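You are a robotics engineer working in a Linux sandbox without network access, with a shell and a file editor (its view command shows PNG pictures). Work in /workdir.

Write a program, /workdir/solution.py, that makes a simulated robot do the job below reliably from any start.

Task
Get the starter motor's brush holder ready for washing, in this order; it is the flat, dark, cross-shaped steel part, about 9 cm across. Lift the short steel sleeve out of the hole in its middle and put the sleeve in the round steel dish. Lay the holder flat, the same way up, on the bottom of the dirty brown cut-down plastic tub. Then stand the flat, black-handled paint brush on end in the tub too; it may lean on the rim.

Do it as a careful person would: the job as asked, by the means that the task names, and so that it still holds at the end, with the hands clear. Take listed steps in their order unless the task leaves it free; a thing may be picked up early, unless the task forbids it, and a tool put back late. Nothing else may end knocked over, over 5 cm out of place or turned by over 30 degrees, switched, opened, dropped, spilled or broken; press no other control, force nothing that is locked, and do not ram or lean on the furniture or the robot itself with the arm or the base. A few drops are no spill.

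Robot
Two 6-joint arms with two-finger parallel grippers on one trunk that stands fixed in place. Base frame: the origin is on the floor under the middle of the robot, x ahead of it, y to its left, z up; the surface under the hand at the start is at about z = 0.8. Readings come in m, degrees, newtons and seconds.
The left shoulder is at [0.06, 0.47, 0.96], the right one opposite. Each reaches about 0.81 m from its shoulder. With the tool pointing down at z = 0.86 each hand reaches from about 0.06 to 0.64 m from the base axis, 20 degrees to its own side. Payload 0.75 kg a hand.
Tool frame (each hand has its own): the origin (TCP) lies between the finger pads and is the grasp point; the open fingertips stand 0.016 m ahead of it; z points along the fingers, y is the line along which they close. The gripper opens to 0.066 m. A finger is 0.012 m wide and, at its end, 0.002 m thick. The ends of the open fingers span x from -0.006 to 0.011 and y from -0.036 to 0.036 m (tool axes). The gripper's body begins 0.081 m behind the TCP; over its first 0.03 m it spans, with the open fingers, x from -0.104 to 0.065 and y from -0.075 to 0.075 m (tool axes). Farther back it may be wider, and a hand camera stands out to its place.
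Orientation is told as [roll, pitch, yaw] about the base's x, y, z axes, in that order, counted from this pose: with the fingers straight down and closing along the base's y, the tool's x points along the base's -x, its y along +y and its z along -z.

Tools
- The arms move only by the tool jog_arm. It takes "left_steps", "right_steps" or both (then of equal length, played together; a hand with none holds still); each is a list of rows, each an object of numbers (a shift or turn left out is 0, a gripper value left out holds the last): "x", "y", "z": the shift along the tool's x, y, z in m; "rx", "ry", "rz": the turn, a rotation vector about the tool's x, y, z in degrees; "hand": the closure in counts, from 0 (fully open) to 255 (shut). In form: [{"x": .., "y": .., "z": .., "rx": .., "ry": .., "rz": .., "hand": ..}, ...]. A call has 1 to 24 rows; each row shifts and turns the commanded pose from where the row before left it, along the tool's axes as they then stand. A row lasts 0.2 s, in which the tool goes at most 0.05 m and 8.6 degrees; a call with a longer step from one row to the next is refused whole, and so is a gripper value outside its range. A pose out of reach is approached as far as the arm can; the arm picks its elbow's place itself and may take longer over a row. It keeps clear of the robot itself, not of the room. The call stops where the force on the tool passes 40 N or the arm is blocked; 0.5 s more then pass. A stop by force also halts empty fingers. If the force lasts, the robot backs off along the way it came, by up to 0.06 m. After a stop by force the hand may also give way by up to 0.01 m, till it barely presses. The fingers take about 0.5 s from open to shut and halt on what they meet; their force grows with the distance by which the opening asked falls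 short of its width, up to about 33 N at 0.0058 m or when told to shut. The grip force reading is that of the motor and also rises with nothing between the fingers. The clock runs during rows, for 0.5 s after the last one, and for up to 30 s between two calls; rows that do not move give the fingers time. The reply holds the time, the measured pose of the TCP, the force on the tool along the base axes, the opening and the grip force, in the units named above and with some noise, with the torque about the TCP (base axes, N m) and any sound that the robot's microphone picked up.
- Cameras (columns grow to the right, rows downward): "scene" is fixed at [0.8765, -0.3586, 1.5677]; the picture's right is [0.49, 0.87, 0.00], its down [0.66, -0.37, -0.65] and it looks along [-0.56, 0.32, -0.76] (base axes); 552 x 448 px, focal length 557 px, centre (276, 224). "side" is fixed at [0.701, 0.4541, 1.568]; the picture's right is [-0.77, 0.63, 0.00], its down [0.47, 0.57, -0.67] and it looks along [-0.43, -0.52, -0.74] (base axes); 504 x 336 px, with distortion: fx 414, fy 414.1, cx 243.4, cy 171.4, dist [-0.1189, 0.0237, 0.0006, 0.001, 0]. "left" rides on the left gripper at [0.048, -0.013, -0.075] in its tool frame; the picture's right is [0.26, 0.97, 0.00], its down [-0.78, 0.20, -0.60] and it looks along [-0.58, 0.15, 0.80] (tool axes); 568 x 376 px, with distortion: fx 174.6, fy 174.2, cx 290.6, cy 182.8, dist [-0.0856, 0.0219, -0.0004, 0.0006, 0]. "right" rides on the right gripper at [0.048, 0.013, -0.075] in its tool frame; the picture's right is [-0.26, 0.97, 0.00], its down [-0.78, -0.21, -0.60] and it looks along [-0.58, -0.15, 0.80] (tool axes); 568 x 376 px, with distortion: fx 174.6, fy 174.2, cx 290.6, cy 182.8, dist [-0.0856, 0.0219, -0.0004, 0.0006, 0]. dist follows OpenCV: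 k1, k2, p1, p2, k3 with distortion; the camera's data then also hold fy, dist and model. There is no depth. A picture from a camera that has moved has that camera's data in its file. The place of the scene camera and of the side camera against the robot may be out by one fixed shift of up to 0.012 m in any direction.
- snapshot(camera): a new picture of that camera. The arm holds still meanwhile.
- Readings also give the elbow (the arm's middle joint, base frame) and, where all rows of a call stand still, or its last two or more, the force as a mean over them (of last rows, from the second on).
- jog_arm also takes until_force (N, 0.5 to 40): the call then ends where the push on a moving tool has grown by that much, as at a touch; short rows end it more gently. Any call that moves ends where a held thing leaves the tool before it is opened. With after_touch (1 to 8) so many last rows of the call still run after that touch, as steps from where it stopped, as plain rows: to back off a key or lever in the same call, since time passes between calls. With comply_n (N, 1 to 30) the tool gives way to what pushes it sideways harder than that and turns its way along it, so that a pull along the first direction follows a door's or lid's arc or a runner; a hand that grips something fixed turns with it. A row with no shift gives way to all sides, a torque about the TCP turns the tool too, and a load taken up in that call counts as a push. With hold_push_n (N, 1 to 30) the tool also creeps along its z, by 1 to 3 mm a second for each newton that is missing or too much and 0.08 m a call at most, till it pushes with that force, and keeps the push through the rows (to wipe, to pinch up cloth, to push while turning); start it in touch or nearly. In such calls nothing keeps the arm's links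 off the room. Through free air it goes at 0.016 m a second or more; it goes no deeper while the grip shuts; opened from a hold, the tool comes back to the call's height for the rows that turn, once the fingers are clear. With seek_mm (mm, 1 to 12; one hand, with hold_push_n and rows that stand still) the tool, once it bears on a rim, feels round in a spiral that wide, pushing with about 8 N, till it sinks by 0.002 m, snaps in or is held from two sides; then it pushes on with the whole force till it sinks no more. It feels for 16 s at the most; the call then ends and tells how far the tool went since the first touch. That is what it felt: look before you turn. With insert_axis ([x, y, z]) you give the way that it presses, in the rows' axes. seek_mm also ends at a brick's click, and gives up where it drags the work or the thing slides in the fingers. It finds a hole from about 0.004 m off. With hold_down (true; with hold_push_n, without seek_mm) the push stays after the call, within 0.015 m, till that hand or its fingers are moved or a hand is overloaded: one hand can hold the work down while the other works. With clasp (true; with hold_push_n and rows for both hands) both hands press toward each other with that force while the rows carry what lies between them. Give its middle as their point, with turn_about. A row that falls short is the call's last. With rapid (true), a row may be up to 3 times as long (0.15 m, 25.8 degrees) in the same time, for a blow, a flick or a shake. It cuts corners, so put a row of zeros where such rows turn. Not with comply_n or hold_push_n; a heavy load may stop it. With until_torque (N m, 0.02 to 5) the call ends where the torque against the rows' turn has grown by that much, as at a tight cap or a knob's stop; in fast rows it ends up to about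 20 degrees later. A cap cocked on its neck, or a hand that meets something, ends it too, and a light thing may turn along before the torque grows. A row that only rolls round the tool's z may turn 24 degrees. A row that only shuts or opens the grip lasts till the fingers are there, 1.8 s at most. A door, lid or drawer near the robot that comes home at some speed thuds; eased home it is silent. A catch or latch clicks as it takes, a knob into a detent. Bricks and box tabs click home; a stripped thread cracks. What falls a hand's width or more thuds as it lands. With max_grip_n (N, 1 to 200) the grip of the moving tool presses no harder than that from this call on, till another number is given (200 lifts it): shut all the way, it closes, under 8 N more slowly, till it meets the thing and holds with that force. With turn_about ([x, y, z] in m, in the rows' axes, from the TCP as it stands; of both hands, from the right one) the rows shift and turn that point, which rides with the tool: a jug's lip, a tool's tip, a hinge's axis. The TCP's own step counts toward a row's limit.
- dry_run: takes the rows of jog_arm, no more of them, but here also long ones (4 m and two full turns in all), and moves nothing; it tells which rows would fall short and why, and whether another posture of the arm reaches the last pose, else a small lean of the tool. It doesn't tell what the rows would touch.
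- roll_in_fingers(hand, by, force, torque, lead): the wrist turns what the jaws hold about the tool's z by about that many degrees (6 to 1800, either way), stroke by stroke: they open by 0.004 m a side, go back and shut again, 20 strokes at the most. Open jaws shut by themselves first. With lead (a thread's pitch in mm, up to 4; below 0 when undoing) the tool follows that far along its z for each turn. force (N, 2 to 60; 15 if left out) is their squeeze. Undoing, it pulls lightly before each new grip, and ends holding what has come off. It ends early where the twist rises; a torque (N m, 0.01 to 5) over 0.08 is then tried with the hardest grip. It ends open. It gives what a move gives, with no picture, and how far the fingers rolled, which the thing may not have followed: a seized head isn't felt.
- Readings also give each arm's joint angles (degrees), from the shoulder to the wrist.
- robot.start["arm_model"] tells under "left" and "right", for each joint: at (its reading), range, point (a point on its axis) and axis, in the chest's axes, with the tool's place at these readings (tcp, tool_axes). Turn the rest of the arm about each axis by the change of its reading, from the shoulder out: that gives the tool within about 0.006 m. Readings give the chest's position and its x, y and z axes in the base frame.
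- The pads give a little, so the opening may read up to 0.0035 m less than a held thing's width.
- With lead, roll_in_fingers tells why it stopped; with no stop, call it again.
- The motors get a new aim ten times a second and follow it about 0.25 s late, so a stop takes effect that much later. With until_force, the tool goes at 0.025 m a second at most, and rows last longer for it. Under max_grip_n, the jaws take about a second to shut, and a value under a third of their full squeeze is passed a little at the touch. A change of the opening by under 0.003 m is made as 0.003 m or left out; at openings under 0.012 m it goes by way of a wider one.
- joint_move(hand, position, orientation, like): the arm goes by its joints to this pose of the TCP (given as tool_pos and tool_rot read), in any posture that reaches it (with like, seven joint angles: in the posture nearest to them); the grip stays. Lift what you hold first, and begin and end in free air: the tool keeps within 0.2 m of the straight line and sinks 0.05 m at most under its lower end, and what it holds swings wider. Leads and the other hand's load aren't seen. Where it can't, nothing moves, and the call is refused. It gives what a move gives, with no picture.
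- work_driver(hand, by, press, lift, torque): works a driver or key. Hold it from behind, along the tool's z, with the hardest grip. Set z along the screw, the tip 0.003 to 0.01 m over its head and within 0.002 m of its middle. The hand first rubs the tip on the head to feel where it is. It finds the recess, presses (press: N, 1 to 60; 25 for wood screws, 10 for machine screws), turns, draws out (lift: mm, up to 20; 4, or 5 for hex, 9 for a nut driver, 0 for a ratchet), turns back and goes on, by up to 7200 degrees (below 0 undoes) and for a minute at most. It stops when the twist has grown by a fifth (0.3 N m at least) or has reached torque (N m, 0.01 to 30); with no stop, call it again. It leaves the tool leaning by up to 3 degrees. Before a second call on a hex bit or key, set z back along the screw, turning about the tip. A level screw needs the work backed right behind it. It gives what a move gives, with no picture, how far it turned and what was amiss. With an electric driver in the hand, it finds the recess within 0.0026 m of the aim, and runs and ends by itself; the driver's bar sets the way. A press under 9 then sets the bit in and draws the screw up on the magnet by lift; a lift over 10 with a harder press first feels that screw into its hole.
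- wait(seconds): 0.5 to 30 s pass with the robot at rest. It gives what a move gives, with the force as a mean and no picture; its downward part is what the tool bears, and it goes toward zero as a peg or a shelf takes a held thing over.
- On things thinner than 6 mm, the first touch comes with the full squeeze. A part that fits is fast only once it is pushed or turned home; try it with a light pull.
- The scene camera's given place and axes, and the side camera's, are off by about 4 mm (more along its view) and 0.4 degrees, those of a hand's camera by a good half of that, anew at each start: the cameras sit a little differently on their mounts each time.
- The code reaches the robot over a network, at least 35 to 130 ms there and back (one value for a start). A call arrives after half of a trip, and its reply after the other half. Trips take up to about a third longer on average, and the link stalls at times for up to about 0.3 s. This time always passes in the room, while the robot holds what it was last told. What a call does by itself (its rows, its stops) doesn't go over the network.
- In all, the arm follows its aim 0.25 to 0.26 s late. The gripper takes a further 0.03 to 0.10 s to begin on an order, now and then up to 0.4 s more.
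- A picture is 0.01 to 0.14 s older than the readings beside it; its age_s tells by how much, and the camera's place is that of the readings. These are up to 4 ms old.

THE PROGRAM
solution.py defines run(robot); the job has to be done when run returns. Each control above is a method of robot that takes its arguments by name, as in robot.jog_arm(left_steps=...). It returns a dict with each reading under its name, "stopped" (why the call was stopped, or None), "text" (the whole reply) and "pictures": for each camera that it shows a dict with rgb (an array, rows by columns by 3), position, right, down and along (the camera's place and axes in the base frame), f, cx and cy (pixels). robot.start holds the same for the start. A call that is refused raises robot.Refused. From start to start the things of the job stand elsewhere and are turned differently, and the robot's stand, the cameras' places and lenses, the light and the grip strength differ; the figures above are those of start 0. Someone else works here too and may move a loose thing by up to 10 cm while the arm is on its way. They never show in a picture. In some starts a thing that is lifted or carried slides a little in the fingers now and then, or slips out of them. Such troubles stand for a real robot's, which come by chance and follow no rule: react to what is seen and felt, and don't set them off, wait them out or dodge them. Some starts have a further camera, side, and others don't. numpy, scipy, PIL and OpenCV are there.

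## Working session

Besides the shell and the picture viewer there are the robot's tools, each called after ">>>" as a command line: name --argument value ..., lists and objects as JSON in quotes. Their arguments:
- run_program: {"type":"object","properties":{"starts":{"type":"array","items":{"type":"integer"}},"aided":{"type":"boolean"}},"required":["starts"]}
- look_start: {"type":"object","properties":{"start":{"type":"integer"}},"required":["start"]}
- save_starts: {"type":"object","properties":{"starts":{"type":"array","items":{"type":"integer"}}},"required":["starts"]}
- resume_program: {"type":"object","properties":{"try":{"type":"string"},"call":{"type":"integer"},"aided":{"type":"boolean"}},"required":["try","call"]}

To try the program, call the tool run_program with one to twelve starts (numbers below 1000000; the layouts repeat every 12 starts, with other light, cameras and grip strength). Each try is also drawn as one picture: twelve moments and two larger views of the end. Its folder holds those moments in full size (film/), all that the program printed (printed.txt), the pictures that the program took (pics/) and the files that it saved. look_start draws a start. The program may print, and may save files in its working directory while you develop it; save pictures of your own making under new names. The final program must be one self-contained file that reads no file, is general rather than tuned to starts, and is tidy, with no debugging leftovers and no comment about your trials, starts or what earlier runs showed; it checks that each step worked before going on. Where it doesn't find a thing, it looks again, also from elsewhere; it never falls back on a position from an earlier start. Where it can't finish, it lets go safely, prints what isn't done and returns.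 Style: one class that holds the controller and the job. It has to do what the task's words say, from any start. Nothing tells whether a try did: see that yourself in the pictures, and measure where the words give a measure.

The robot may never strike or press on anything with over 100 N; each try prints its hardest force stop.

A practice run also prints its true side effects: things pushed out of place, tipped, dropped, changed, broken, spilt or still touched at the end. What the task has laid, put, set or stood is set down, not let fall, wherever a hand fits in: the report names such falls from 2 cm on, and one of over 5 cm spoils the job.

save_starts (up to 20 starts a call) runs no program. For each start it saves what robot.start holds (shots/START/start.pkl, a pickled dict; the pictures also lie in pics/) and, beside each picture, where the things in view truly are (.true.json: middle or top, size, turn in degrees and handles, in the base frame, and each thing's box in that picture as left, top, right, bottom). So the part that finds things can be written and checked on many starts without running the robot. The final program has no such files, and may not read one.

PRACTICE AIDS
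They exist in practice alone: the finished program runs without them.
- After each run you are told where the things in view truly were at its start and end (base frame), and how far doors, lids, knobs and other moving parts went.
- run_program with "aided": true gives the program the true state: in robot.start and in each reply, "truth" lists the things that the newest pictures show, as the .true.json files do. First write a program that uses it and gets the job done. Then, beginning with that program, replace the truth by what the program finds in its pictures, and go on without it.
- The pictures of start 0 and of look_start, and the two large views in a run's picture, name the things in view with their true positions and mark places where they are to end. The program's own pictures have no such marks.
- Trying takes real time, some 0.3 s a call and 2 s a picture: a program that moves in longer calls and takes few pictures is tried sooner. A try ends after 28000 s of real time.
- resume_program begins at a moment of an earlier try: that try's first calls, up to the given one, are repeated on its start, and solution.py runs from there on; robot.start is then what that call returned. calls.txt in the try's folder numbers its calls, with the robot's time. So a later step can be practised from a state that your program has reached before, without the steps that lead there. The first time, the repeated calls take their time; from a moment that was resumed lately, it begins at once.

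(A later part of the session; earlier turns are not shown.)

```bash
cd /workdir && cat src/60_job.py
```

```text
    # ---------------------------------------------------------------- handling

    def pick(self, name, prospects):
        """Close in on a thing, looking again at each stage, then grip it and lift it."""
        mark = self.mark(name)
        cost, arm, side, grasp = self.best_grasp(self.resting(mark), prospects)
        if cost > HOPELESS:
            raise Setback(f"neither hand can get at the {name}")
        self.places[mark] = self.resting(mark) @ turn("z", side)
        self.bring(arm, self.places[mark] @ grasp.stages[0], opening=grasp.opening)
        self.track(arm, mark)
        for stage, pace in zip(grasp.stages[1:], (0.012, 0.006)):
            self.straight(arm, self.places[mark] @ stage, pace)
            self.track(arm, mark)
        place = self.places[mark].copy()
        place[2, 3] = max(place[2, 3], TABLE - 0.007)       # a thing seen lower than this is seen wrongly
        self.straight(arm, place @ grasp.pose, 0.003, touching=True)
        self.fingers(arm, 0, max_grip_n=25)
        if abs(self.width(arm) - grasp.width) > 0.003:
            self.lost.add(mark)
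            self.fingers(arm, min(self.width(arm) + 0.008, grasp.opening))
            raise Setback(f"the fingers missed the {name}")
        self.places[name] = place
        self.load = SimpleNamespace(name=name, arm=arm, grasp=grasp, first_grasp=grasp, pose=np.linalg.inv(grasp.pose))
        self.carry(shift(z=0.03) @ place @ shift(x=0.03 * min(place[2, 0], 0)), 0.004, touching=True)
        if mark != name:
            self.check_left_behind(mark)
        self.rise(arm)

    def mark(self, name):
        """What is looked at to find a thing: until it is taken out, the sleeve goes with the holder."""
        return "holder" if name == "sleeve" and name not in self.places else name

    def check_left_behind(self, name):
        """It is a setback if a thing has come up with what was lifted out of it; both are then set back."""
        load, place = self.load, self.places[name]
        fits = self.find_near(self.look(load.arm.name), name, place, (0, 0.01, 0.02, 0.03))
        if fits and fits[0].quality > LIKELY and between(place, fits[0].pose)[2] > 0.012:
            self.carry(place, 0.003, touching=True)
            self.release(load.grasp.opening)
            del self.places[load.name]
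            raise Setback(f"the {name} came up with the {load.name}")

    def check_load(self):
        """It is a setback if the fingers have closed farther than the held thing would let them."""
        load = self.load
        if self.width(load.arm) < load.grasp.width - 0.004:
            self.load = None
            self.places[load.name] = level(self.hand(load.arm) @ load.pose)
            self.lost.add(load.name)
            raise Setback(f"the {load.name} slipped out of the fingers")

    def carry(self, pose, pace=None, **options):
        """Take the held thing to a pose: by a swing, or straight at a given pace."""
        arm, goal = self.load.arm, pose @ np.linalg.inv(self.load.pose)
        if pace:
            self.straight(arm, goal, pace, **options)
        else:
            self.bring(arm, goal)
        self.check_load()

    def height_over(self, pose):
        """How far the held thing is above a pose."""
        return (self.hand(self.load.arm) @ self.load.pose - pose)[2, 3]

    def touch_down(self, place, pose):
        """Lower the held thing to a pose on a place till it is borne; gives the place at the height that was felt."""
        for depth in (0.005, 0.01, 0.015):
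            self.carry(shift(z=-depth) @ place @ pose, 0.003, touching=True)
            height = self.height_over(place @ pose)
            if height + depth > 0.003:
                break
        return shift(z=height) @ place

    def release(self, opening):
        load, self.load = self.load, None
        self.places[load.name] = self.hand(load.arm) @ load.pose
        self.lost.add(load.name)
        self.fingers(load.arm, opening)

    def set_aside(self, prospects=()):
        """Set the held thing down on a free part of the bench, where it can be taken in a better grasp."""
        arm, grasp, name = self.load.arm, self.load.first_grasp, self.load.name
        stance, options = TIPPING if name == "upturned holder" else np.eye(4), []
        for crowding, spot in self.free_spots(name) or [(0, level(self.places[name]))]:
            poses = [spot @ shift(z=z) @ stance @ grasp.pose for z in (0, 0.06)]
            travel = np.abs(self.inverse(arm, poses[1]) - self.joints(arm)).max()
            detour = (travel / 100) ** 2 + 3 * apart(spot, self.places[name])
            options.append((crowding + self.strain(arm, poses) + detour, spot))
        options.sort(key=lambda option: option[0])
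        wanted = [prospect for prospect in prospects if prospect[2] < 1]
        if wanted:
            options = [(cost + self.best_grasp(spot, wanted)[0], spot) for cost, spot in options[:80]]
        down = min(options, key=lambda option: option[0])[1] @ shift(z=-0.004) @ stance
        # A brush that droops in the fingers comes down on its foot first, and the bench turns it back.
        droop = (down @ FOOT - down @ grasp.pose @ self.load.pose @ FOOT)[:3, 3]
        stages = [shift(*droop) @ down, down] if droop[2] > 0.005 else [down]
        self.bring(arm, shift(z=0.064) @ stages[0] @ grasp.pose)
        self.load.grasp, self.load.pose = grasp, np.linalg.inv(grasp.pose)
        for stage in stages:
            self.carry(stage, 0.004, touching=True)
        self.release(grasp.opening)
        self.lost.discard(name)
        self.rise(arm)

    # ---------------------------------------------------------------- the sleeve

    @staticmethod
    def sleeve_grasps():
        """Across the sleeve, with the fingers in two of the holder's open channels."""
        return [SimpleNamespace(pose=shift(z=0.008) @ pointing(tilt, roll), sides=range(0, 360, 90),
                                stages=[shift(z=z) @ pointing(tilt, roll) for z in (0.09, 0.04, 0.024)],
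                                opening=0.046, width=0.0297, bother=((tilt - 20) / 25) ** 2 + roll / 600)
                for tilt in (10, 20, 28, 36) for roll in (0, 180)]

    @staticmethod
    def sleeve_ways(grasp):
        """Straight down into the middle of the dish, with the hand on any side."""
        heights = (0.07, 0.028, DISH.floor - 0.002)
        return [(0, [turn("z", yaw) @ shift(z=z) for z in heights]) for yaw in range(0, 360, 20)]

    def place_sleeve(self, way):
        arm, grasp = self.load.arm, self.load.grasp
        self.carry(self.places["dish"] @ way[0])
        self.track(arm, "dish")
        self.carry(self.places["dish"] @ way[1], 0.01)
        self.track(arm, "dish")
        dish = self.places["dish"]
        self.carry(dish @ way[2], 0.004, touching=True)
        self.release(grasp.opening)
        self.straight(arm, dish @ way[0] @ shift(z=0.01) @ grasp.pose, 0.01)

    # ---------------------------------------------------------------- the holder

    @staticmethod
    def holder_grasps():
        """Across the channel that lies ahead of the hand, with the finger tips down on the plate."""
        return [SimpleNamespace(pose=shift(0.028, 0, 0.002) @ pointing(tilt, roll), sides=range(0, 360, 90),
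                                stages=[shift(0.028 - back * (roll > 0), 0, z) @ pointing(tilt, roll)
                                        for back, z in ((0.04, 0.095), (0.03, 0.05), (0.005, 0.024))],
                                opening=0.034, width=0.0166, bother=((tilt - 27) / 20) ** 2, tilt=tilt, roll=roll)
                for tilt in (20, 26, 30) for roll in (0, 180)]

    @staticmethod
    def holder_ways(grasp):
        """Down through the tub's mouth with the fingers in its middle; the camera has to be on top."""
        if not grasp.roll or grasp.tilt < 25:
            return []
        stages = ((-0.03, 0.1), (-0.006, 0.08), (0, 0.035), (0.007, 0.014), (0.01, -0.002))
        return [(0, [turn("z", yaw) @ shift(x, 0, TUB.floor + z) for x, z in stages]) for yaw in range(-90, 91, 5)]

    def place_holder(self, way):
        arm, grasp = self.load.arm, self.load.grasp
        self.carry(self.places["tub"] @ way[0])
        self.track(arm, "tub")
        self.carry(self.places["tub"] @ way[1], 0.008)
        self.track(arm, "tub")
        tub = self.places["tub"]
        for pose, pace in zip(way[2:], (0.008, 0.005, 0.003)):
            self.carry(tub @ pose, pace, touching=pace < 0.008)
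        self.release(0.024)
        self.straight(arm, tub @ way[-1] @ shift(z=0.03) @ grasp.pose, 0.005, touching=True)
        self.straight(arm, tub @ way[1] @ shift(z=0.02) @ grasp.pose, 0.01)
        self.straight(arm, tub @ way[0] @ shift(z=0.01) @ grasp.pose, 0.01)

    def turn_over(self):
        """Take the upturned holder by the end of one arm, from outside, and tip it back over the opposite one."""
        stages = [shift(-0.04, 0, z) @ pointing(33, 180) for z in (0.09, 0.045, 0.022)]
        grasp = SimpleNamespace(pose=shift(-0.032, 0, 0.003) @ pointing(33, 180), sides=range(0, 360, 90),
                                stages=stages, opening=0.044, width=0.0166, bother=0)
        self.pick("upturned holder", [(arm, grasp, 0) for arm in self.arms.values()])
        self.set_aside()
        self.places["holder"] = level(self.places.pop("upturned holder"))
        raise Setback("the holder had to be turned over")

    @staticmethod
    def lies_flat(pose):
        return abs(pose[2, 3] - TUB.floor) < 0.012 and slope(pose) < 10

    # ---------------------------------------------------------------- the brush

    @staticmethod
    def brush_grasps():
        """Across the handle, close to the head."""
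        return [SimpleNamespace(pose=GRIP @ pointing(tilt, roll), sides=[0],
                                stages=[shift(-0.04 + (ahead if roll else -ahead), 0, z) @ pointing(tilt, roll)
                                        for ahead, z in ((0.03, 0.13), (0.02, 0.06), (0, 0.026))],
                                opening=0.04, width=0.0132, bother=((tilt - 34) / 25) ** 2, tilt=tilt, roll=roll)
                for tilt, roll in [*product((-15, 8, 17, 26, 35), (0, 180)), (48, 0)]]

    def cramp(self, azimuth):
        """How ill the tub's side in this direction suits the brush's foot, which needs room between
        the wall and the holder, and should come to rest against two of the holder's arms."""
        holder = turn("z", -azimuth) @ self.inside["holder"]
        corners = np.vstack([apply(holder @ turn("z", side), grid(HOLDER.outer, (-HOLDER.half, HOLDER.half), 0))
                             for side in range(0, 360, 90)])
        room = FOOT_LIMIT - corners[np.abs(corners[:, 1]) < BRUSH.width / 2 + 0.008, 0].max()
        return (max(0.02 - room, 0) / 0.005) ** 2 + ((bearing(holder[:2, 0]) % 90 - 45) / 33) ** 4

    def brush_ways(self, grasp):
        """Bristles down along the wall to the floor, then across to the holder, which keeps them from
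        sliding, till the brush leans toward the rim. It must not touch the rim, or the tub would tip.
        To see the tub, the camera has to be on the bristles' side, and the fingers have to slant toward them."""
        if not grasp.roll or grasp.tilt < 20:
            return []
        dip = min(grasp.tilt - 43, 5)
        poses = [standing(*stage) for stage in ((0.025, 0.1, dip), (0.025, 0.03, dip), (0.046, 0.024, -5),
                                                (0.045, 0, -5), (0.016, 0, -5), (0.011, 0, 4))]

        def outside(out, aside, height, tilt):
            return shift(out, aside, height) @ turn("z", 180) @ pointing(tilt) @ np.linalg.inv(grasp.pose)

        ways = [[outside(0.07, aside, 0.23, 42), *poses, outside(0.155, 0, 0.19, 60)] for aside in (-0.085, 0.085)]
        return [(self.cramp(azimuth), [turn("z", azimuth) @ pose for pose in way])
                for way in ways for azimuth in range(0, 360, 10) if self.cramp(azimuth) < HOPELESS]

    def tub_around(self, brush):
        """Look for the tub on whose floor the held brush stands; its last place holds if it is not seen there."""
        guess = self.places["tub"]
        guess = guess @ shift(z=between(guess, brush @ FOOT)[2] - TUB.floor)
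        fits = self.find_near(self.look(self.load.arm.name), "tub", guess, (-0.006, -0.003, 0, 0.003, 0.006))
        return next((fit.pose for fit in fits if fit.quality > LIKELY
                     and abs(between(fit.pose, brush @ FOOT)[2] - TUB.floor) < 0.01), self.places["tub"])

    def lean_out(self, pose):
        """Tilt the brush about its foot till the grip is seen over the tub's rim. That tells its true
        lean, however it sits in the fingers: less could let it fall back, more would tip the tub."""
        arm = self.load.arm
        self.carry(pose, 0.003, touching=True)
        for leeway in (0.006, 0.006, 0.004, 0, 0, 0):       # steering it sideways for longer would drag the tub
            brush = self.hand(arm) @ self.load.pose
            tub = self.places["tub"] = self.tub_around(brush)
            aside = between(brush, tub @ shift(z=TUB.height))[1]
            lack = GRIP_OUT - np.hypot(*between(tub, brush @ shift(y=aside) @ GRIP)[:2])
            if abs(lack) < 0.002 and (abs(aside) < 0.005 or not leeway):
                return
            tilt = turn("y", np.clip(np.degrees(lack / apart(FOOT, GRIP)), -5, 5))
            pose = pose @ shift(y=np.clip(aside, -leeway, leeway)) @ FOOT @ tilt @ np.linalg.inv(FOOT)
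            self.carry(pose, 0.003, touching=True)

    def place_brush(self, way):
        arm, grasp = self.load.arm, self.load.grasp
        beside, over, inside, at_wall, by_wall, by_holder, leaning, clear = way
        self.carry(self.places["tub"] @ beside)
        self.track(arm, "tub")
        self.carry(self.places["tub"] @ over, 0.012)
        self.carry(self.places["tub"] @ inside, 0.008)
        self.track(arm, "tub")
        self.carry(self.places["tub"] @ at_wall, 0.003, touching=True)
        tub = self.touch_down(self.places["tub"], by_wall)
        self.carry(tub @ shift(z=0.004) @ by_wall, 0.003, touching=True)
        tub = shift(*(self.tub_around(self.hand(arm) @ self.load.pose) - tub)[:2, 3]) @ tub
        for height in (0.002, -0.002):
            self.carry(tub @ shift(z=height) @ by_holder, 0.003, touching=True)
        if self.height_over(tub @ by_holder) > 0.006:
            raise Setback("the brush came down on the holder")
        self.lean_out(tub @ shift(z=0.002) @ leaning)
        self.release(grasp.opening)
        self.straight(arm, self.hand(arm) @ shift(z=-0.06), 0.008)
        self.straight(arm, tub @ clear @ grasp.pose, 0.01)

    @staticmethod
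    def stands_up(pose):
        return -pose[2, 0] > np.cos(np.radians(STEEPEST)) and pose[2, 3] > 0.46 * BRUSH.length

    # ---------------------------------------------------------------- the job

    def is_placed(self, step, arm=None):
        """Look whether a thing is in its place: with the hand that put it there, then from other sides."""
        name, cup = step.name, CUPS[step.goal]
        height, elevation, span = step.outlook
        point = apply(level(self.places[step.goal]), (0, 0, height))
        for view in chain([self.look(arm.name)] if arm else [], self.glances(point, elevation, span, 3)):
            if self.sight(view, step.goal):
                place = self.places[step.goal]
                self.hide_wall(view, place, cup)
                if self.accept(name, step.find(view, name, place, cup), LIKELY):
                    self.inside[name] = np.linalg.inv(place) @ self.places[name]
                    if step.is_right(self.inside[name]):
                        return True
        return False

    def attempt(self, step):
        """One try at a step, from whatever state the tries before it have left."""
        if self.load:
            self.check_load()
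        for arm in self.arms.values():
            self.rise(arm)
        self.locate(step.goal)
        prospects = self.prospects(step)
        if not self.load:
            if step.name in self.lost and step.name in self.places and self.is_placed(step):
                return
            self.locate(self.mark(step.name))
            if self.mark(step.name) in self.lost:       # the holder was found, but upside down
                self.turn_over()
            self.pick(step.name, prospects)
        arm, grasp = self.load.arm, self.load.grasp
        if not any(other is arm and choice is grasp and onward < DETOUR for other, choice, onward in prospects):
            self.set_aside(prospects)
            raise Setback(f"the {step.name} has to be taken in another grasp")
        step.place(self.best_way(arm, step, grasp)[1])
        if not self.is_placed(step, arm):
            raise Setback(f"the {step.name} was not seen in its place")

    def achieve(self, action, *arguments):
        """Try something till it works, and tell if it did."""
        for _ in range(ATTEMPTS):
            try:
                action(*arguments)
                return True
            except Setback as setback:
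                print(f"Setback: {setback}.")
        return False

    def withdraw(self):
        """Set down what is still held, and take both hands clear."""
        for arm in self.arms.values():
            self.rise(arm)
        if self.load:
            self.set_aside()
        for arm in self.arms.values():
            self.park(arm)

    def work(self):
        """Find the things, take the steps in their order, and tell what could not be done."""
        start = self.robot.start["pictures"]
        for arm in self.arms.values():
            self.calibrate(arm, start[arm.name])
        views = [self.make_view(camera, start[camera]) for camera in self.cameras]
        for name in ("dish", "tub", "holder", "brush"):
            self.survey(views, name)
        steps = [Step("sleeve", "dish", self.sleeve_grasps, self.sleeve_ways, self.place_sleeve,
                      (0.02, 70, 0.2), self.find_lying, lambda pose: True),
                 Step("holder", "tub", self.holder_grasps, self.holder_ways, self.place_holder,
                      (0.04, 72, 0.17), self.find_lying, self.lies_flat),
                 Step("brush", "tub", self.brush_grasps, self.brush_ways, self.place_brush,
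                      (0.1, 35, 0.26), self.find_standing, self.stands_up)]
        while steps and self.achieve(self.attempt, steps[0]):
            steps.pop(0)
        self.achieve(self.withdraw)
        for step in steps:
            print(f"Not done: the {step.name} is not in its place in the {step.goal}.")


def run(robot):
    WashJob(robot).work()
```

View /workdir/runs/051_start172/film.png

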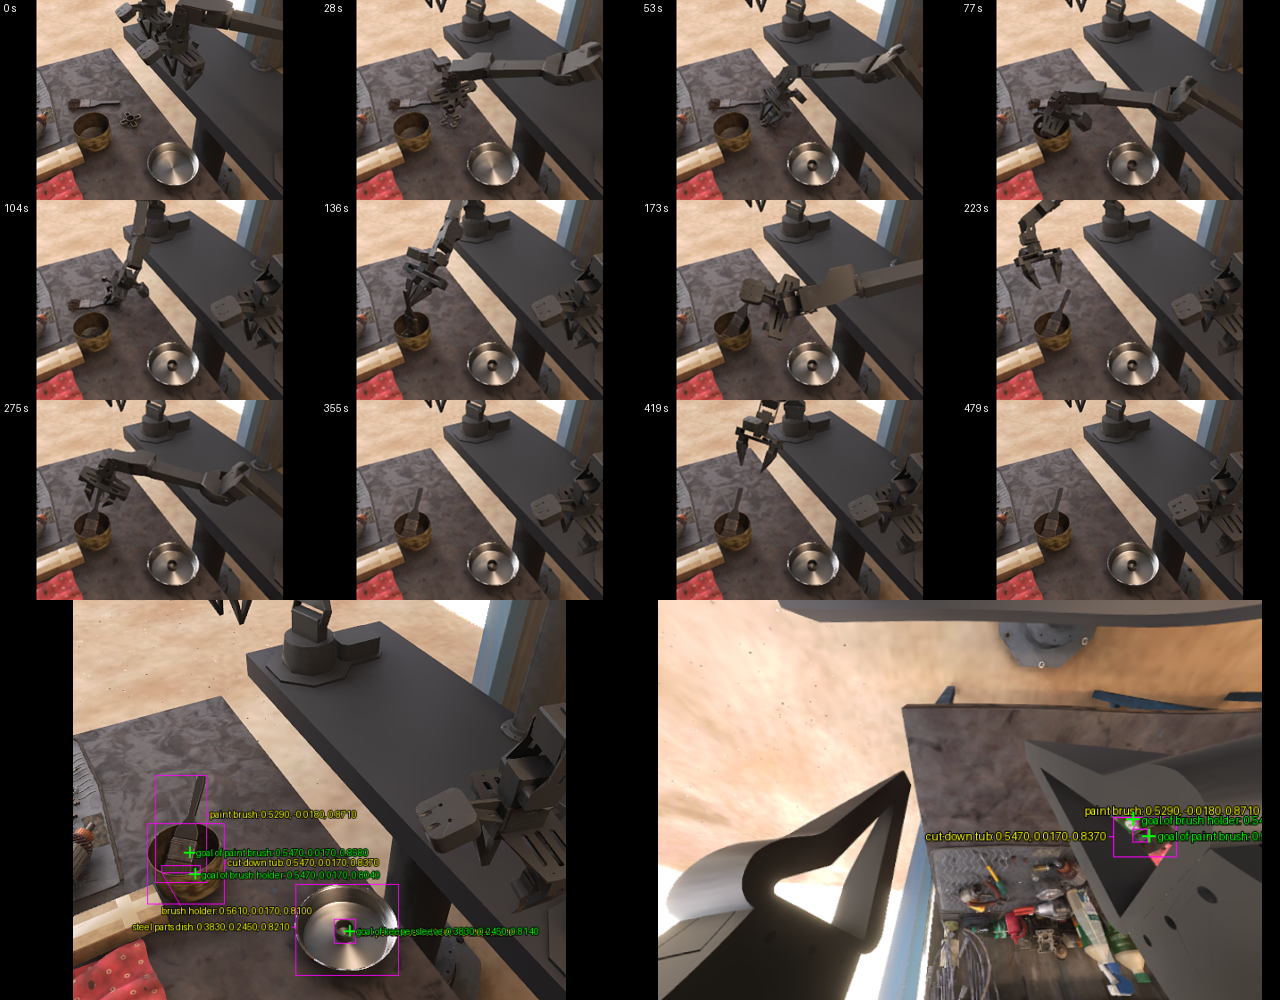

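```bash
cd /workdir && ls runs/051_start172/pics | grep png | tr '\n' ' '; ls runs/051_start172/film; sed -n 60,137p runs/051_start172/calls.txt | tr '\n' ';'
```

```text
000_left.png 000_right.png 000_scene.png 000_side.png 004_left.png 007_left.png 009_left.png 015_left.png 019_left.png 022_left.png 028_left.png 031_left.png 033_left.png 035_left.png 044_left.png 047_left.png 058_left.png 064_right.png 066_right.png 069_right.png 078_right.png 080_right.png 084_right.png 089_right.png 094_right.png 096_right.png 099_right.png 101_right.png 103_right.png 109_right.png 111_right.png 114_right.png 118_left.png 120_left.png 122_left.png 125_left.png 134_left.png 136_left.png 140_right.png 143_right.png 145_scene.png 146_right.png 147_left.png 148_side.png 152_right.png 154_right.png 156_right.png 160_left.png 162_left.png 164_left.png 167_left.png 175_left.png 178_left.png 181_right.png 186_left.png 188_left.png 191_left.png 194_right.png 196_right.png 199_scene.png 200_right.png 201_left.png 202_side.png 204_right.png 206_right.png 208_right.png 211_right.png 213_right.png 215_right.png 218_left.png 221_left.png 223_left.png 225_left.png 229_right.png 231_right.png 233_scene.png 234_right.png 235_left.png 236_side.png 238_right.png 240_right.png 242_right.png 245_right.png 247_right.png 249_right.png 252_left.png 254_left.png 00_0s.png
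01_28s.png
02_53s.png
03_77s.png
04_104s.png
05_136s.png
06_173s.png
07_223s.png
08_275s.png
09_355s.png
10_419s.png
11_479s.png
60 114.3 s jog_arm;61 114.4 s snapshot;62 117.4 s jog_arm;63 117.5 s snapshot;64 120.7 s jog_arm;65 123.5 s jog_arm;66 123.5 s snapshot;67 127.8 s jog_arm;68 130.6 s jog_arm;69 132.3 s jog_arm;70 132.4 s snapshot;71 135.6 s jog_arm;72 137.0 s jog_arm;73 139.1 s jog_arm;74 139.2 s snapshot;75 141.1 s jog_arm;76 141.1 s snapshot;77 142.8 s jog_arm;78 142.8 s snapshot;79 144.4 s jog_arm;80 144.5 s snapshot;81 145.9 s jog_arm;82 145.9 s snapshot;83 147.2 s jog_arm;84 149.3 s jog_arm;85 151.9 s jog_arm;86 154.2 s jog_arm;87 154.3 s snapshot;88 159.0 s jog_arm;89 159.1 s snapshot;90 164.7 s jog_arm;91 164.8 s snapshot;92 169.9 s jog_arm;93 173.5 s jog_arm;94 173.5 s snapshot;95 179.8 s jog_arm;96 179.9 s snapshot;97 182.4 s jog_arm;98 182.4 s snapshot;99 184.9 s jog_arm;100 185.0 s snapshot;101 187.5 s jog_arm;102 188.7 s jog_arm;103 190.8 s jog_arm;104 191.9 s jog_arm;105 193.9 s jog_arm;106 196.2 s jog_arm;107 199.1 s jog_arm;108 199.2 s snapshot;109 204.9 s jog_arm;110 205.0 s snapshot;111 211.8 s jog_arm;112 216.3 s jog_arm;113 216.4 s snapshot;114 223.3 s jog_arm;115 223.3 s snapshot;116 228.9 s jog_arm;117 229.0 s snapshot;118 229.0 s snapshot;119 229.1 s snapshot;120 229.1 s snapshot;121 240.9 s jog_arm;122 242.4 s jog_arm;123 242.5 s snapshot;124 245.8 s jog_arm;125 245.9 s snapshot;126 252.2 s jog_arm;127 252.2 s snapshot;128 259.4 s jog_arm;129 262.9 s jog_arm;130 263.0 s snapshot;131 269.8 s jog_arm;132 269.8 s snapshot;133 272.2 s jog_arm;134 272.2 s snapshot;135 274.8 s jog_arm;136 274.8 s snapshot;137 277.4 s jog_arm;
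```

```bash
cd /workdir && python -c "
from PIL import Image, ImageDraw
names=['069_right','078_right','080_right','084_right','089_right','094_right','096_right','099_right','101_right','103_right','109_right','111_right']
W,H=568,376
im=Image.new('RGB',(W*3,H*4))
for i,n in enumerate(names):
    p=Image.open(f'runs/051_start172/pics/{n}.png').convert('RGB')
    ImageDraw.Draw(p).text((5,5),n,fill=(255,255,0))
    im.paste(p,((i%3)*W,(i//3)*H))
im.save('/tmp/m172.png')
"; cat src/00_head.py | sed -n 1,140p
```

```text
"""Get a starter motor's brush holder ready for washing.

The sleeve goes from the holder into the steel dish, the holder into the tub, and the paint
brush is stood in the tub after it. Things are found by matching their edges: roughly in the
fixed cameras, then exactly in the camera of the hand that is about to touch them, which
cancels the error of that arm's readings. Poses are 4 x 4 matrices in the base frame, lengths
are in metres and angles in degrees. A hand's pose is that of the point between its finger tips.
"""
from collections import namedtuple
from itertools import chain, product
from types import SimpleNamespace

import cv2
import numpy as np
from scipy import ndimage
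from scipy.spatial import distance
from scipy.spatial.transform import Rotation

TABLE = 0.8
BENCH = (0.20, 0.72, -0.52, 0.46)       # x and y range in which things are looked for
SIDE = {"left": -1, "right": 1}
JOINTS = [0, 1, 3, 4, 5, 6]             # the readings that belong to real joints
TIPS = np.array([0.0035, 0.0, 0.016])   # the finger tips in the tool frame
OPEN = 0.066
STRETCH = 0.599                         # the farthest that a wrist is taken from its shoulder
BEARABLE = 1.6                          # the most strain that a plan may have
DETOUR = 4.0                            # the strain that is worth setting a thing down to take it anew
HOPELESS = 14.0                         # the strain from which nothing is tried
SURE, LIKELY = 1.35, 1.1                # the quality of a fit that finds a thing, and that follows it
LEANING = 20                            # from this slope on, a thing does not lie flat
STEEPEST = 35                           # the most that the brush may lean
SLIDE = 7                               # the turn of the brush in the fingers that calls for a new plan
ATTEMPTS = 8
# How far friction and weight leave each joint from its aim, when its angle grows and when it shrinks,
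# and how much that changes for each metre that the wrist is held out.
LAG = np.array([[-0.2, -1.15, -0.45, -0.1, -0.1, -0.3], [0.0, -0.4, 0.3, 0.3, 0.4, 0.1]])
SAG = np.array([[0, 1.45, 0, 0, 0, 0], [0, 4.6, 0, 0, 0, 0]])

SLEEVE = SimpleNamespace(radius=0.015, wall=0.0026, height=0.018)
HOLDER = SimpleNamespace(outer=0.0368, half=0.0086, wall=0.0016, height=0.0128, plate=0.033, hole=0.0155)
TUB = SimpleNamespace(radius=0.0555, height=0.074, floor=0.004, floor_radius=0.051)
DISH = SimpleNamespace(radius=0.0745, height=0.042, floor=0.0138, floor_radius=0.0626)
CUPS = {"tub": TUB, "dish": DISH}
BRUSH = SimpleNamespace(length=0.197, width=0.042, thickness=0.013)
FOOT_LIMIT = np.sqrt(TUB.floor_radius ** 2 - BRUSH.width ** 2 / 4)    # how far out the brush fits on the tub's floor
RIM_LIMIT = 0.0495                      # and how far out at its rim
GRIP_OUT = 0.045                        # and how far out its grip is when it leans well
YAWS = {"sleeve": [0], "holder": range(-45, 45, 5), "upturned holder": range(-45, 45, 5),
        "tub": [0], "dish": [0], "brush": range(0, 360, 3)}


def shift(x=0.0, y=0.0, z=0.0):
    pose = np.eye(4)
    pose[:3, 3] = x, y, z
    return pose


def turn(axes, *angles):
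    """Turns about the named axes, each about the axis as the turns before left it."""
    pose = np.eye(4)
    pose[:3, :3] = Rotation.from_euler(axes.upper(), np.squeeze(angles), degrees=True).as_matrix()
    return pose


def nudge(step):
    """The pose for a shift and a rotation vector."""
    pose = shift(*step[:3])
    pose[:3, :3] = Rotation.from_rotvec(step[3:], degrees=True).as_matrix()
    return pose


def between(first, second):
    """The shift and rotation vector from one pose to another, in the first one's axes."""
    change = np.linalg.inv(first) @ second
    return np.r_[change[:3, 3], Rotation.from_matrix(change[:3, :3]).as_rotvec(degrees=True)]


def apply(pose, points):
    return np.asarray(points) @ pose[:3, :3].T + pose[:3, 3]


def bearing(vector):
    return np.degrees(np.arctan2(vector[1], vector[0]))


def wrap(angle):
    return (angle + 180) % 360 - 180


def slope(pose):
    """How far a pose's z axis is from upright."""
    return np.degrees(np.arccos(np.clip(pose[2, 2], -1, 1)))


def level(pose, height=0.0):
    """The pose made upright, at a height over the table."""
    return shift(*pose[:2, 3], TABLE + height) @ turn("z", bearing(pose[:2, 0]))


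def apart(first, second):
    """The level distance between two poses."""
    return np.hypot(*(first[:2, 3] - second[:2, 3]))


def pointing(tilt, roll=0):
    """A hand that points down, with its fingers swung toward +x by tilt and rolled about themselves."""
    return turn("yz", 180 - tilt, roll)


def standing(out, height, lean, face=0):
    """The brush with its foot in the tub, so far out along x and up from the floor, leaning toward +x."""
    return shift(out, 0, TUB.floor + height) @ turn("yzy", lean, face, 90) @ np.linalg.inv(FOOT)


def grid(xs, ys, zs):
    return np.stack(np.meshgrid(xs, ys, zs), -1).reshape(-1, 3)


def line(start, end, count, width=0.0):
    """Samples of an edge, as rows of point, direction and width (above 0 for a bright strip)."""
    start, end = np.array(start, float), np.array(end, float)
    along = (end - start) / np.linalg.norm(end - start)
    return np.array([np.r_[point, along, width] for point in np.linspace(start, end, count)])


def ring(radius, height, count, width=0.0):
    angles = np.linspace(0, 2 * np.pi, count, endpoint=False)
    return np.array([[radius * np.cos(a), radius * np.sin(a), height, -np.sin(a), np.cos(a), 0, width]
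                     for a in angles])


def placed(pose, edges):
    return np.c_[apply(pose, edges[:, :3]), edges[:, 3:6] @ pose[:3, :3].T, edges[:, 6]]


# The end of the bristles and the place where the handle is gripped, seen from the brush.
FOOT = shift(BRUSH.length / 2, 0, BRUSH.thickness / 2)
GRIP = shift(-0.04, 0, 0.006)

# The upturned holder on the end of one arm, so far past upright that it tips over onto its plate.
```

View /tmp/m172.png

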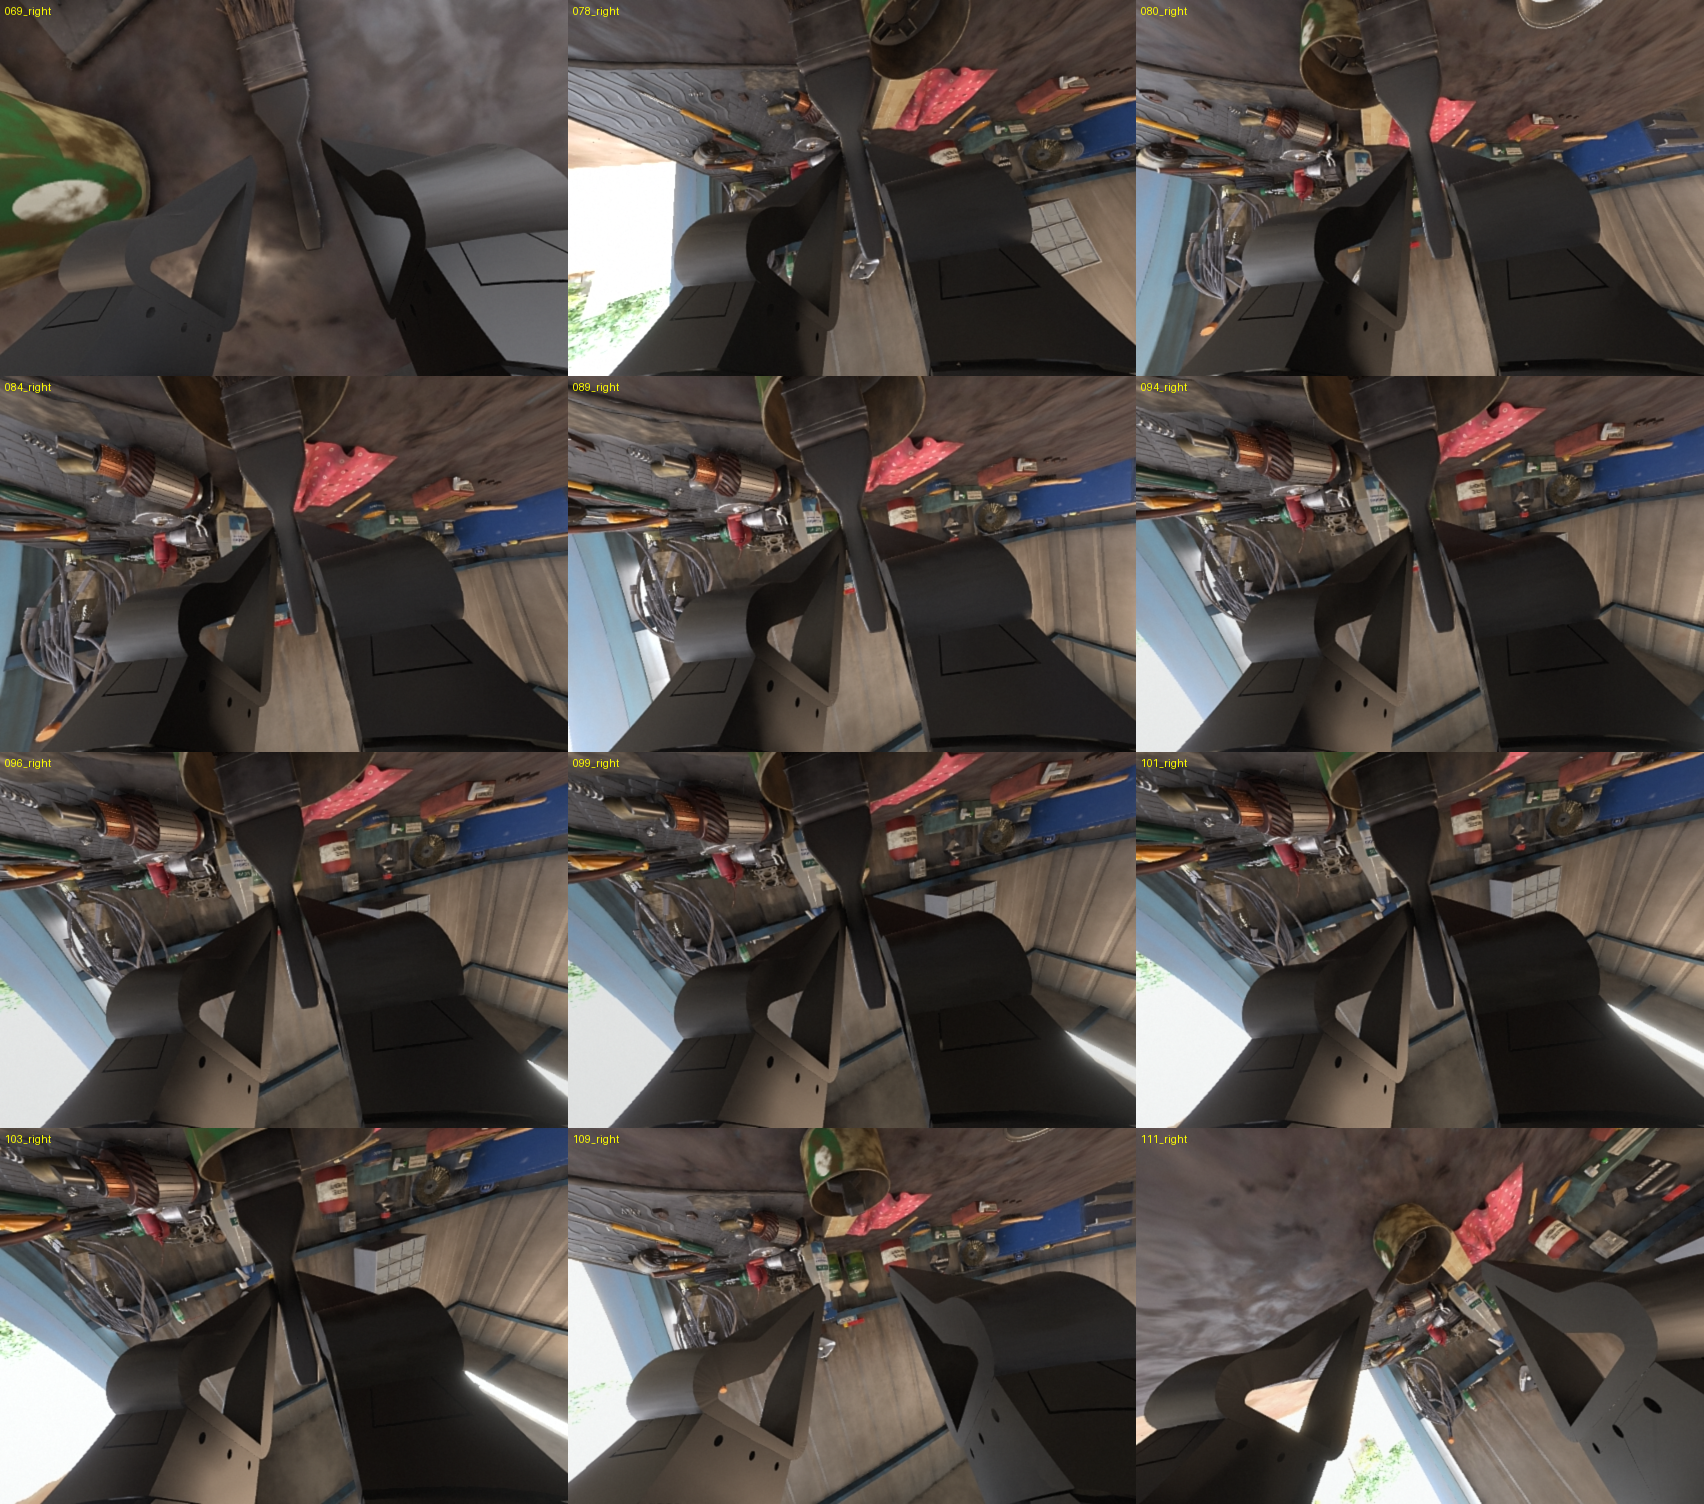

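```bash
cd /workdir && cat dev/build.sh; cat dev/sm.sh; ls dev; cat dev/e11.py; cat dev/log*.py 2>/dev/null | head -150
```

```text
#!/bin/bash
# build.sh [dev [experiment file]]
cd /workdir; cat src/*.py > dev/core.py; if [ -n "$1" ]; then cat dev/core.py dev/dbg.py $2 > solution.py; else cp dev/core.py solution.py; fi
#!/bin/bash
# sm.sh run-prefix : one line per try
for d in /workdir/runs/$1_*; do echo "$(basename $d): $(grep -E "SETBACK|PLAN|STANDING" $d/log.txt | sed -E 's/ +/ /g; s/SETBACK the /!/; s/was stopped.*/stop/; s/PLAN (.)[a-z]* (.)[a-z]* side [0-9]* tilt ([-0-9]*) flip (.) pick ([0-9.]*) place ([0-9.inf]*)/\1\2\3f\4(\5,\6)/; s/ STANDING lean ([0-9]*)[0-9.]* q ([0-9.]*).*/L\1q\2/' | uniq -c | sed -E 's/^ *1 //; s/^ *([0-9]+) /\1x/' | tr '\n' ';' | cut -c1-${2:-400})"; done
an1.py
an2.py
base.py
build.sh
clear.py
clear2.py
core.py
crop.py
dbg.py
e1.py
e10.py
e11.py
e12.py
e13.py
e14.py
e15.py
e2.py
e3.py
e4.py
e5.py
e6.py
e7.py
e8.py
e9.py
fb.sh
fing.py
fitb.py
fitb2.py
fitf.py
fith.py
gr.sh
kin.py
lg.sh
lst.py
mnt.py
mont.py
probe.py
rv.py
scal.py
sm.sh
t_140.py
t_144.py
t_acr.py
t_cal.py
t_dr.py
t_drag.py
t_drift.py
t_end.py
t_end2.py
t_first.py
t_foot.py
t_fz.py
t_hand.py
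t_hand2.py
t_hand3.py
t_hand4.py
t_hts.py
t_in.py
t_in2.py
t_in3.py
t_lag.py
t_lag2.py
t_lag3.py
t_lean.py
t_lean2.py
t_lie.py
t_over.py
t_pitch.py
t_pl2.py
t_plan.py
t_q.py
t_rel.py
t_scene.py
t_share.py
t_stand.py
t_steps.py
t_survey.py
t_top.py
t_track.py
t_up.py
t_vis.py
ts1.py
ts2.py
vis.py
zm.py
START=140
HOLD={140:((0.572,-0.043),-147,(0.562,-0.05)),119:((0.557,0.008),-48,(0.547,0.015))}
class Res(Dev):
    def go(s,now):
        start=s.robot.start['pictures']
        for arm in s.arms.values(): s.calibrate(arm,start[arm.name])
        views=[s.make_view(c,start[c]) for c in s.cameras]
        for n in("dish","tub","holder","brush"): s.survey(views,n)
        s.reading=now
        for arm in s.arms.values(): arm.aim=s.joints(arm)
        s.arms['left'].parked=True
        h,y,t=HOLD[START];s.places['tub']=shift(*t,TABLE)
        s.inside['holder']=shift(h[0]-t[0],h[1]-t[1],.004)@turn('z',y);s.places['holder']=s.places['tub']@s.inside['holder']
        s.places['brush']=s.places['tub']@turn('z',-165)@standing(.022,0,14);s.lost.add('brush')
        st=Step("brush","tub",s.brush_grasps,s.brush_ways,s.place_brush,(0.1,35,0.26),s.find_standing,s.stands_up)
        for _ in range(4):
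            try: s.attempt(st);break
            except Setback as e: print(e)
        s.withdraw()
def run(robot):
    spy=Spy(robot);now=robot.start;spy.start=_pickle.load(open(f'/workdir/shots/{START}/start.pkl','rb'))
    Res(spy).go(now)
```

```bash
cd /workdir && cat src/50_find.py
```

```text
    # ---------------------------------------------------------------- finding things

    def find(self, view, name, plane, reach, yaws, cell, heights=(0,), keep=1, cover=0.7):
        """Fits of a shape around a pose, best first; their quality runs from 0 to 2."""
        area = reach if np.ndim(reach) else (-reach, reach, -reach, reach)
        tilt = 0.3 if view.hand is None or name == "brush" else 3      # the brush's outline hides its tilt
        sigma = [0.02, 0.02, 0.004 if view.hand is None else 0.008, tilt, tilt, 10]
        edges, fits = self.shapes[name], []
        for height in heights:
            for score, start in self.search(view, edges, plane @ shift(z=height), area, yaws, cell, keep, cover):
                twists = (0, -4, 4) if name == "brush" else (0,)
                pose, share = max((self.refine(view, edges, start @ turn("z", twist), sigma, cover=cover)
                                   for twist in twists), key=lambda fit: fit[1])
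                fits.append(SimpleNamespace(pose=pose, quality=score + share))
        return sorted(fits, key=lambda fit: -fit.quality)

    def outside_cups(self, name, fits):
        others = [(place, cup) for place, cup in self.cups() if place is not self.places.get(name)]
        return [fit for fit in fits if all(apart(fit.pose, place) > cup.radius for place, cup in others)]

    def glances(self, point, elevation, span, count):
        """Hand cameras' views of a point, each from another side."""
        taken = []
        for arm, azimuth, pose in self.lookouts(point, elevation, span):
            if len(taken) < count and all(abs(wrap(azimuth - other)) > 50 for other in taken):
                taken.append(azimuth)
                self.bring(arm, pose, opening=OPEN)
                yield self.look(arm.name)

    def accept(self, name, fits, least):
        """Take the best fit for a thing's place if it is good enough, else count the thing as lost."""
        best = max(fits, key=lambda fit: fit.quality, default=None)
        if not best or best.quality < least:
            self.lost.add(name)
            return False
        self.places[name] = best.pose
        self.lost.discard(name)
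        return True

    def survey(self, views, name):
        """Look for a thing all over the bench in these views, and tell if it was found.
        The empty holder may have fallen and lie upside down."""
        fits = [fit for view in views
                for fit in self.find(view, name, shift(z=TABLE), BENCH, YAWS[name], 0.002, keep=4)]
        if not self.accept(name, self.outside_cups(name, fits), SURE):
            return name == "holder" and "sleeve" in self.inside and self.survey(views, "upturned holder")
        self.places[name] = level(self.places[name])
        self.bench.append(self.places[name][:2, 3])
        return True

    def locate(self, name):
        """Find a thing if it is lost: near its last place, in all cameras, then from all over the bench."""
        def seen_around(point, count):
            return any(self.survey([view], name) for view in self.glances((*point, TABLE), 70, 0.26, count))

        if name not in self.lost or name in self.places and seen_around(self.places[name][:2, 3], 1):
            return
        for arm in self.arms.values():
            self.park(arm)
        if self.survey([self.look(camera) for camera in self.cameras], name):
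            return
        if not any(seen_around((np.mean(BENCH[:2]), y), 2) for y in np.linspace(*BENCH[2:], 6)[1:-1]):
            raise Setback(f"the {name} was not found")

    def find_near(self, view, name, guess, heights):
        """Fits of a thing close to a guess, in what a held thing leaves free of a view."""
        if self.load:
            self.hide(view, apply(view.hand @ self.load.pose, OUTLINES[self.load.name]))
        yaws = [0] if len(YAWS[name]) == 1 else range(-12, 13, 3)
        cover = np.clip(0.9 * self.shown(view, apply(guess, self.shapes[name][:, :3])).mean(), 0.3, 0.7)
        return self.find(view, name, guess, 0.03, yaws, 0.0012, heights, cover=cover)

    def sight(self, view, name):
        """Measure a thing's pose with a hand's camera, and tell if it was anywhere near its last place."""
        guess = self.places[name]
        heights = np.linspace(-0.032, 0.032, 9) if name == "tub" else (-0.006, 0, 0.006)
        fits = self.find_near(view, name, guess, heights)
        if not fits or fits[0].quality < SURE:
            fits += self.outside_cups(name, self.find(view, name, guess, 0.14, YAWS[name], 0.0018, keep=3))
        return self.accept(name, fits, LIKELY)

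    def check_seat(self, view):
        """Measure how the brush sits in the fingers; it is a setback if it has swung about the grip."""
        load, edges, fits = self.load, placed(np.linalg.inv(GRIP), self.shapes["brush"]), []
        taken = view.hand @ np.linalg.inv(load.first_grasp.pose) @ GRIP
        for droop in range(-6, 55, 6):
            for score, start in self.search(view, edges, taken @ turn("y", droop), (-0.01, 0.01, -0.003, 0.003),
                                            (-3, 0, 3), 0.001, keep=1, cover=0.6):
                pose, share = self.refine(view, edges, start, [0.004, 0.002, 0.002, 2, 5, 3], cover=0.6)
                fits.append((score + share, pose))
        quality, grip = max(fits, key=lambda fit: fit[0], default=(0, None))
        slide = between(view.hand @ load.pose @ GRIP, grip)[4] if quality > 0.8 else 0
        if abs(slide) > SLIDE:
            load.pose = np.linalg.inv(view.hand) @ grip @ np.linalg.inv(GRIP)
            changes = dict(pose=np.linalg.inv(load.pose), tilt=load.grasp.tilt + slide)
            load.grasp = SimpleNamespace(**{**vars(load.grasp), **changes})
            raise Setback("the brush has slid in the fingers")

    def track(self, arm, name):
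        """Look at a thing that a hand closes in on; it is a setback if it has gone or moved far."""
        guess, view = self.places[name], self.look(arm.name)
        if self.load and self.load.name == "brush":
            self.check_seat(view)
        if not self.sight(view, name):
            raise Setback(f"the {name} is not where it was")
        step = between(guess, self.places[name])
        if np.hypot(*step[:2]) > 0.04 or abs(step[5]) > 20:
            raise Setback(f"the {name} has been moved")

    def hide_wall(self, view, place, cup):
        """Mask what a cup's near wall hides."""
        rim, foot = (apply(place, ring(cup.radius, z, 32)[:, :3]) for z in (cup.height, 0))
        free = view.free.copy()
        self.hide(view, rim)
        mouth = free - view.free
        self.hide(view, np.vstack([rim, foot]))
        view.free |= mouth

    def find_lying(self, view, name, place, cup):
        """Fits of a thing on a cup's floor."""
        floor = place @ shift(z=cup.floor)
        return [fit for fit in self.find(view, name, floor, cup.floor_radius, YAWS[name], 0.0012, keep=3)
                if apart(fit.pose, floor) < cup.floor_radius - 0.01]

    def find_standing(self, view, name, place, cup):
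        """Fits of the brush as it may lean on the tub's rim, with its foot on the floor or on the holder."""
        edges, area, starts = self.shapes[name], (-0.005, 0.005, -0.014, 0.014), []
        stances = [(0, lean) for lean in (8, 15, 26, 40, 52)] + [(HOLDER.height, lean) for lean in (30, 42, 50, 57)]
        for azimuth, (height, lean), face in product(range(0, 360, 15), stances, (0, 180)):
            out = RIM_LIMIT - BRUSH.thickness / 2 - (cup.height - cup.floor - height) * np.tan(np.radians(lean))
            pose = place @ turn("z", azimuth) @ standing(out, height, lean, face)
            eye = apply(np.linalg.inv(pose), view.pose[:3, 3])
            if eye[2] > 0.45 * np.linalg.norm(eye):
                starts += self.search(view, edges, pose, area, range(-12, 13, 3), 0.0015, keep=1, cover=0.6)
        fits = [self.refine(view, edges, start, [0.002, 0.006, 0.002, 5, 4, 5], cover=0.6)
                for _, start in sorted(starts, key=lambda start: -start[0])[:12]]
        flip = shift(z=BRUSH.thickness) @ turn("x", 180)        # both faces are alike; the upper one is the top
        return [SimpleNamespace(pose=pose @ flip if pose[2, 2] < 0 else pose, quality=score + share)
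                for pose, share in fits
                for score, _ in self.search(view, edges, pose, (-0.001, 0.001) * 2, [0], 0.001, keep=1, cover=0.6)]
```

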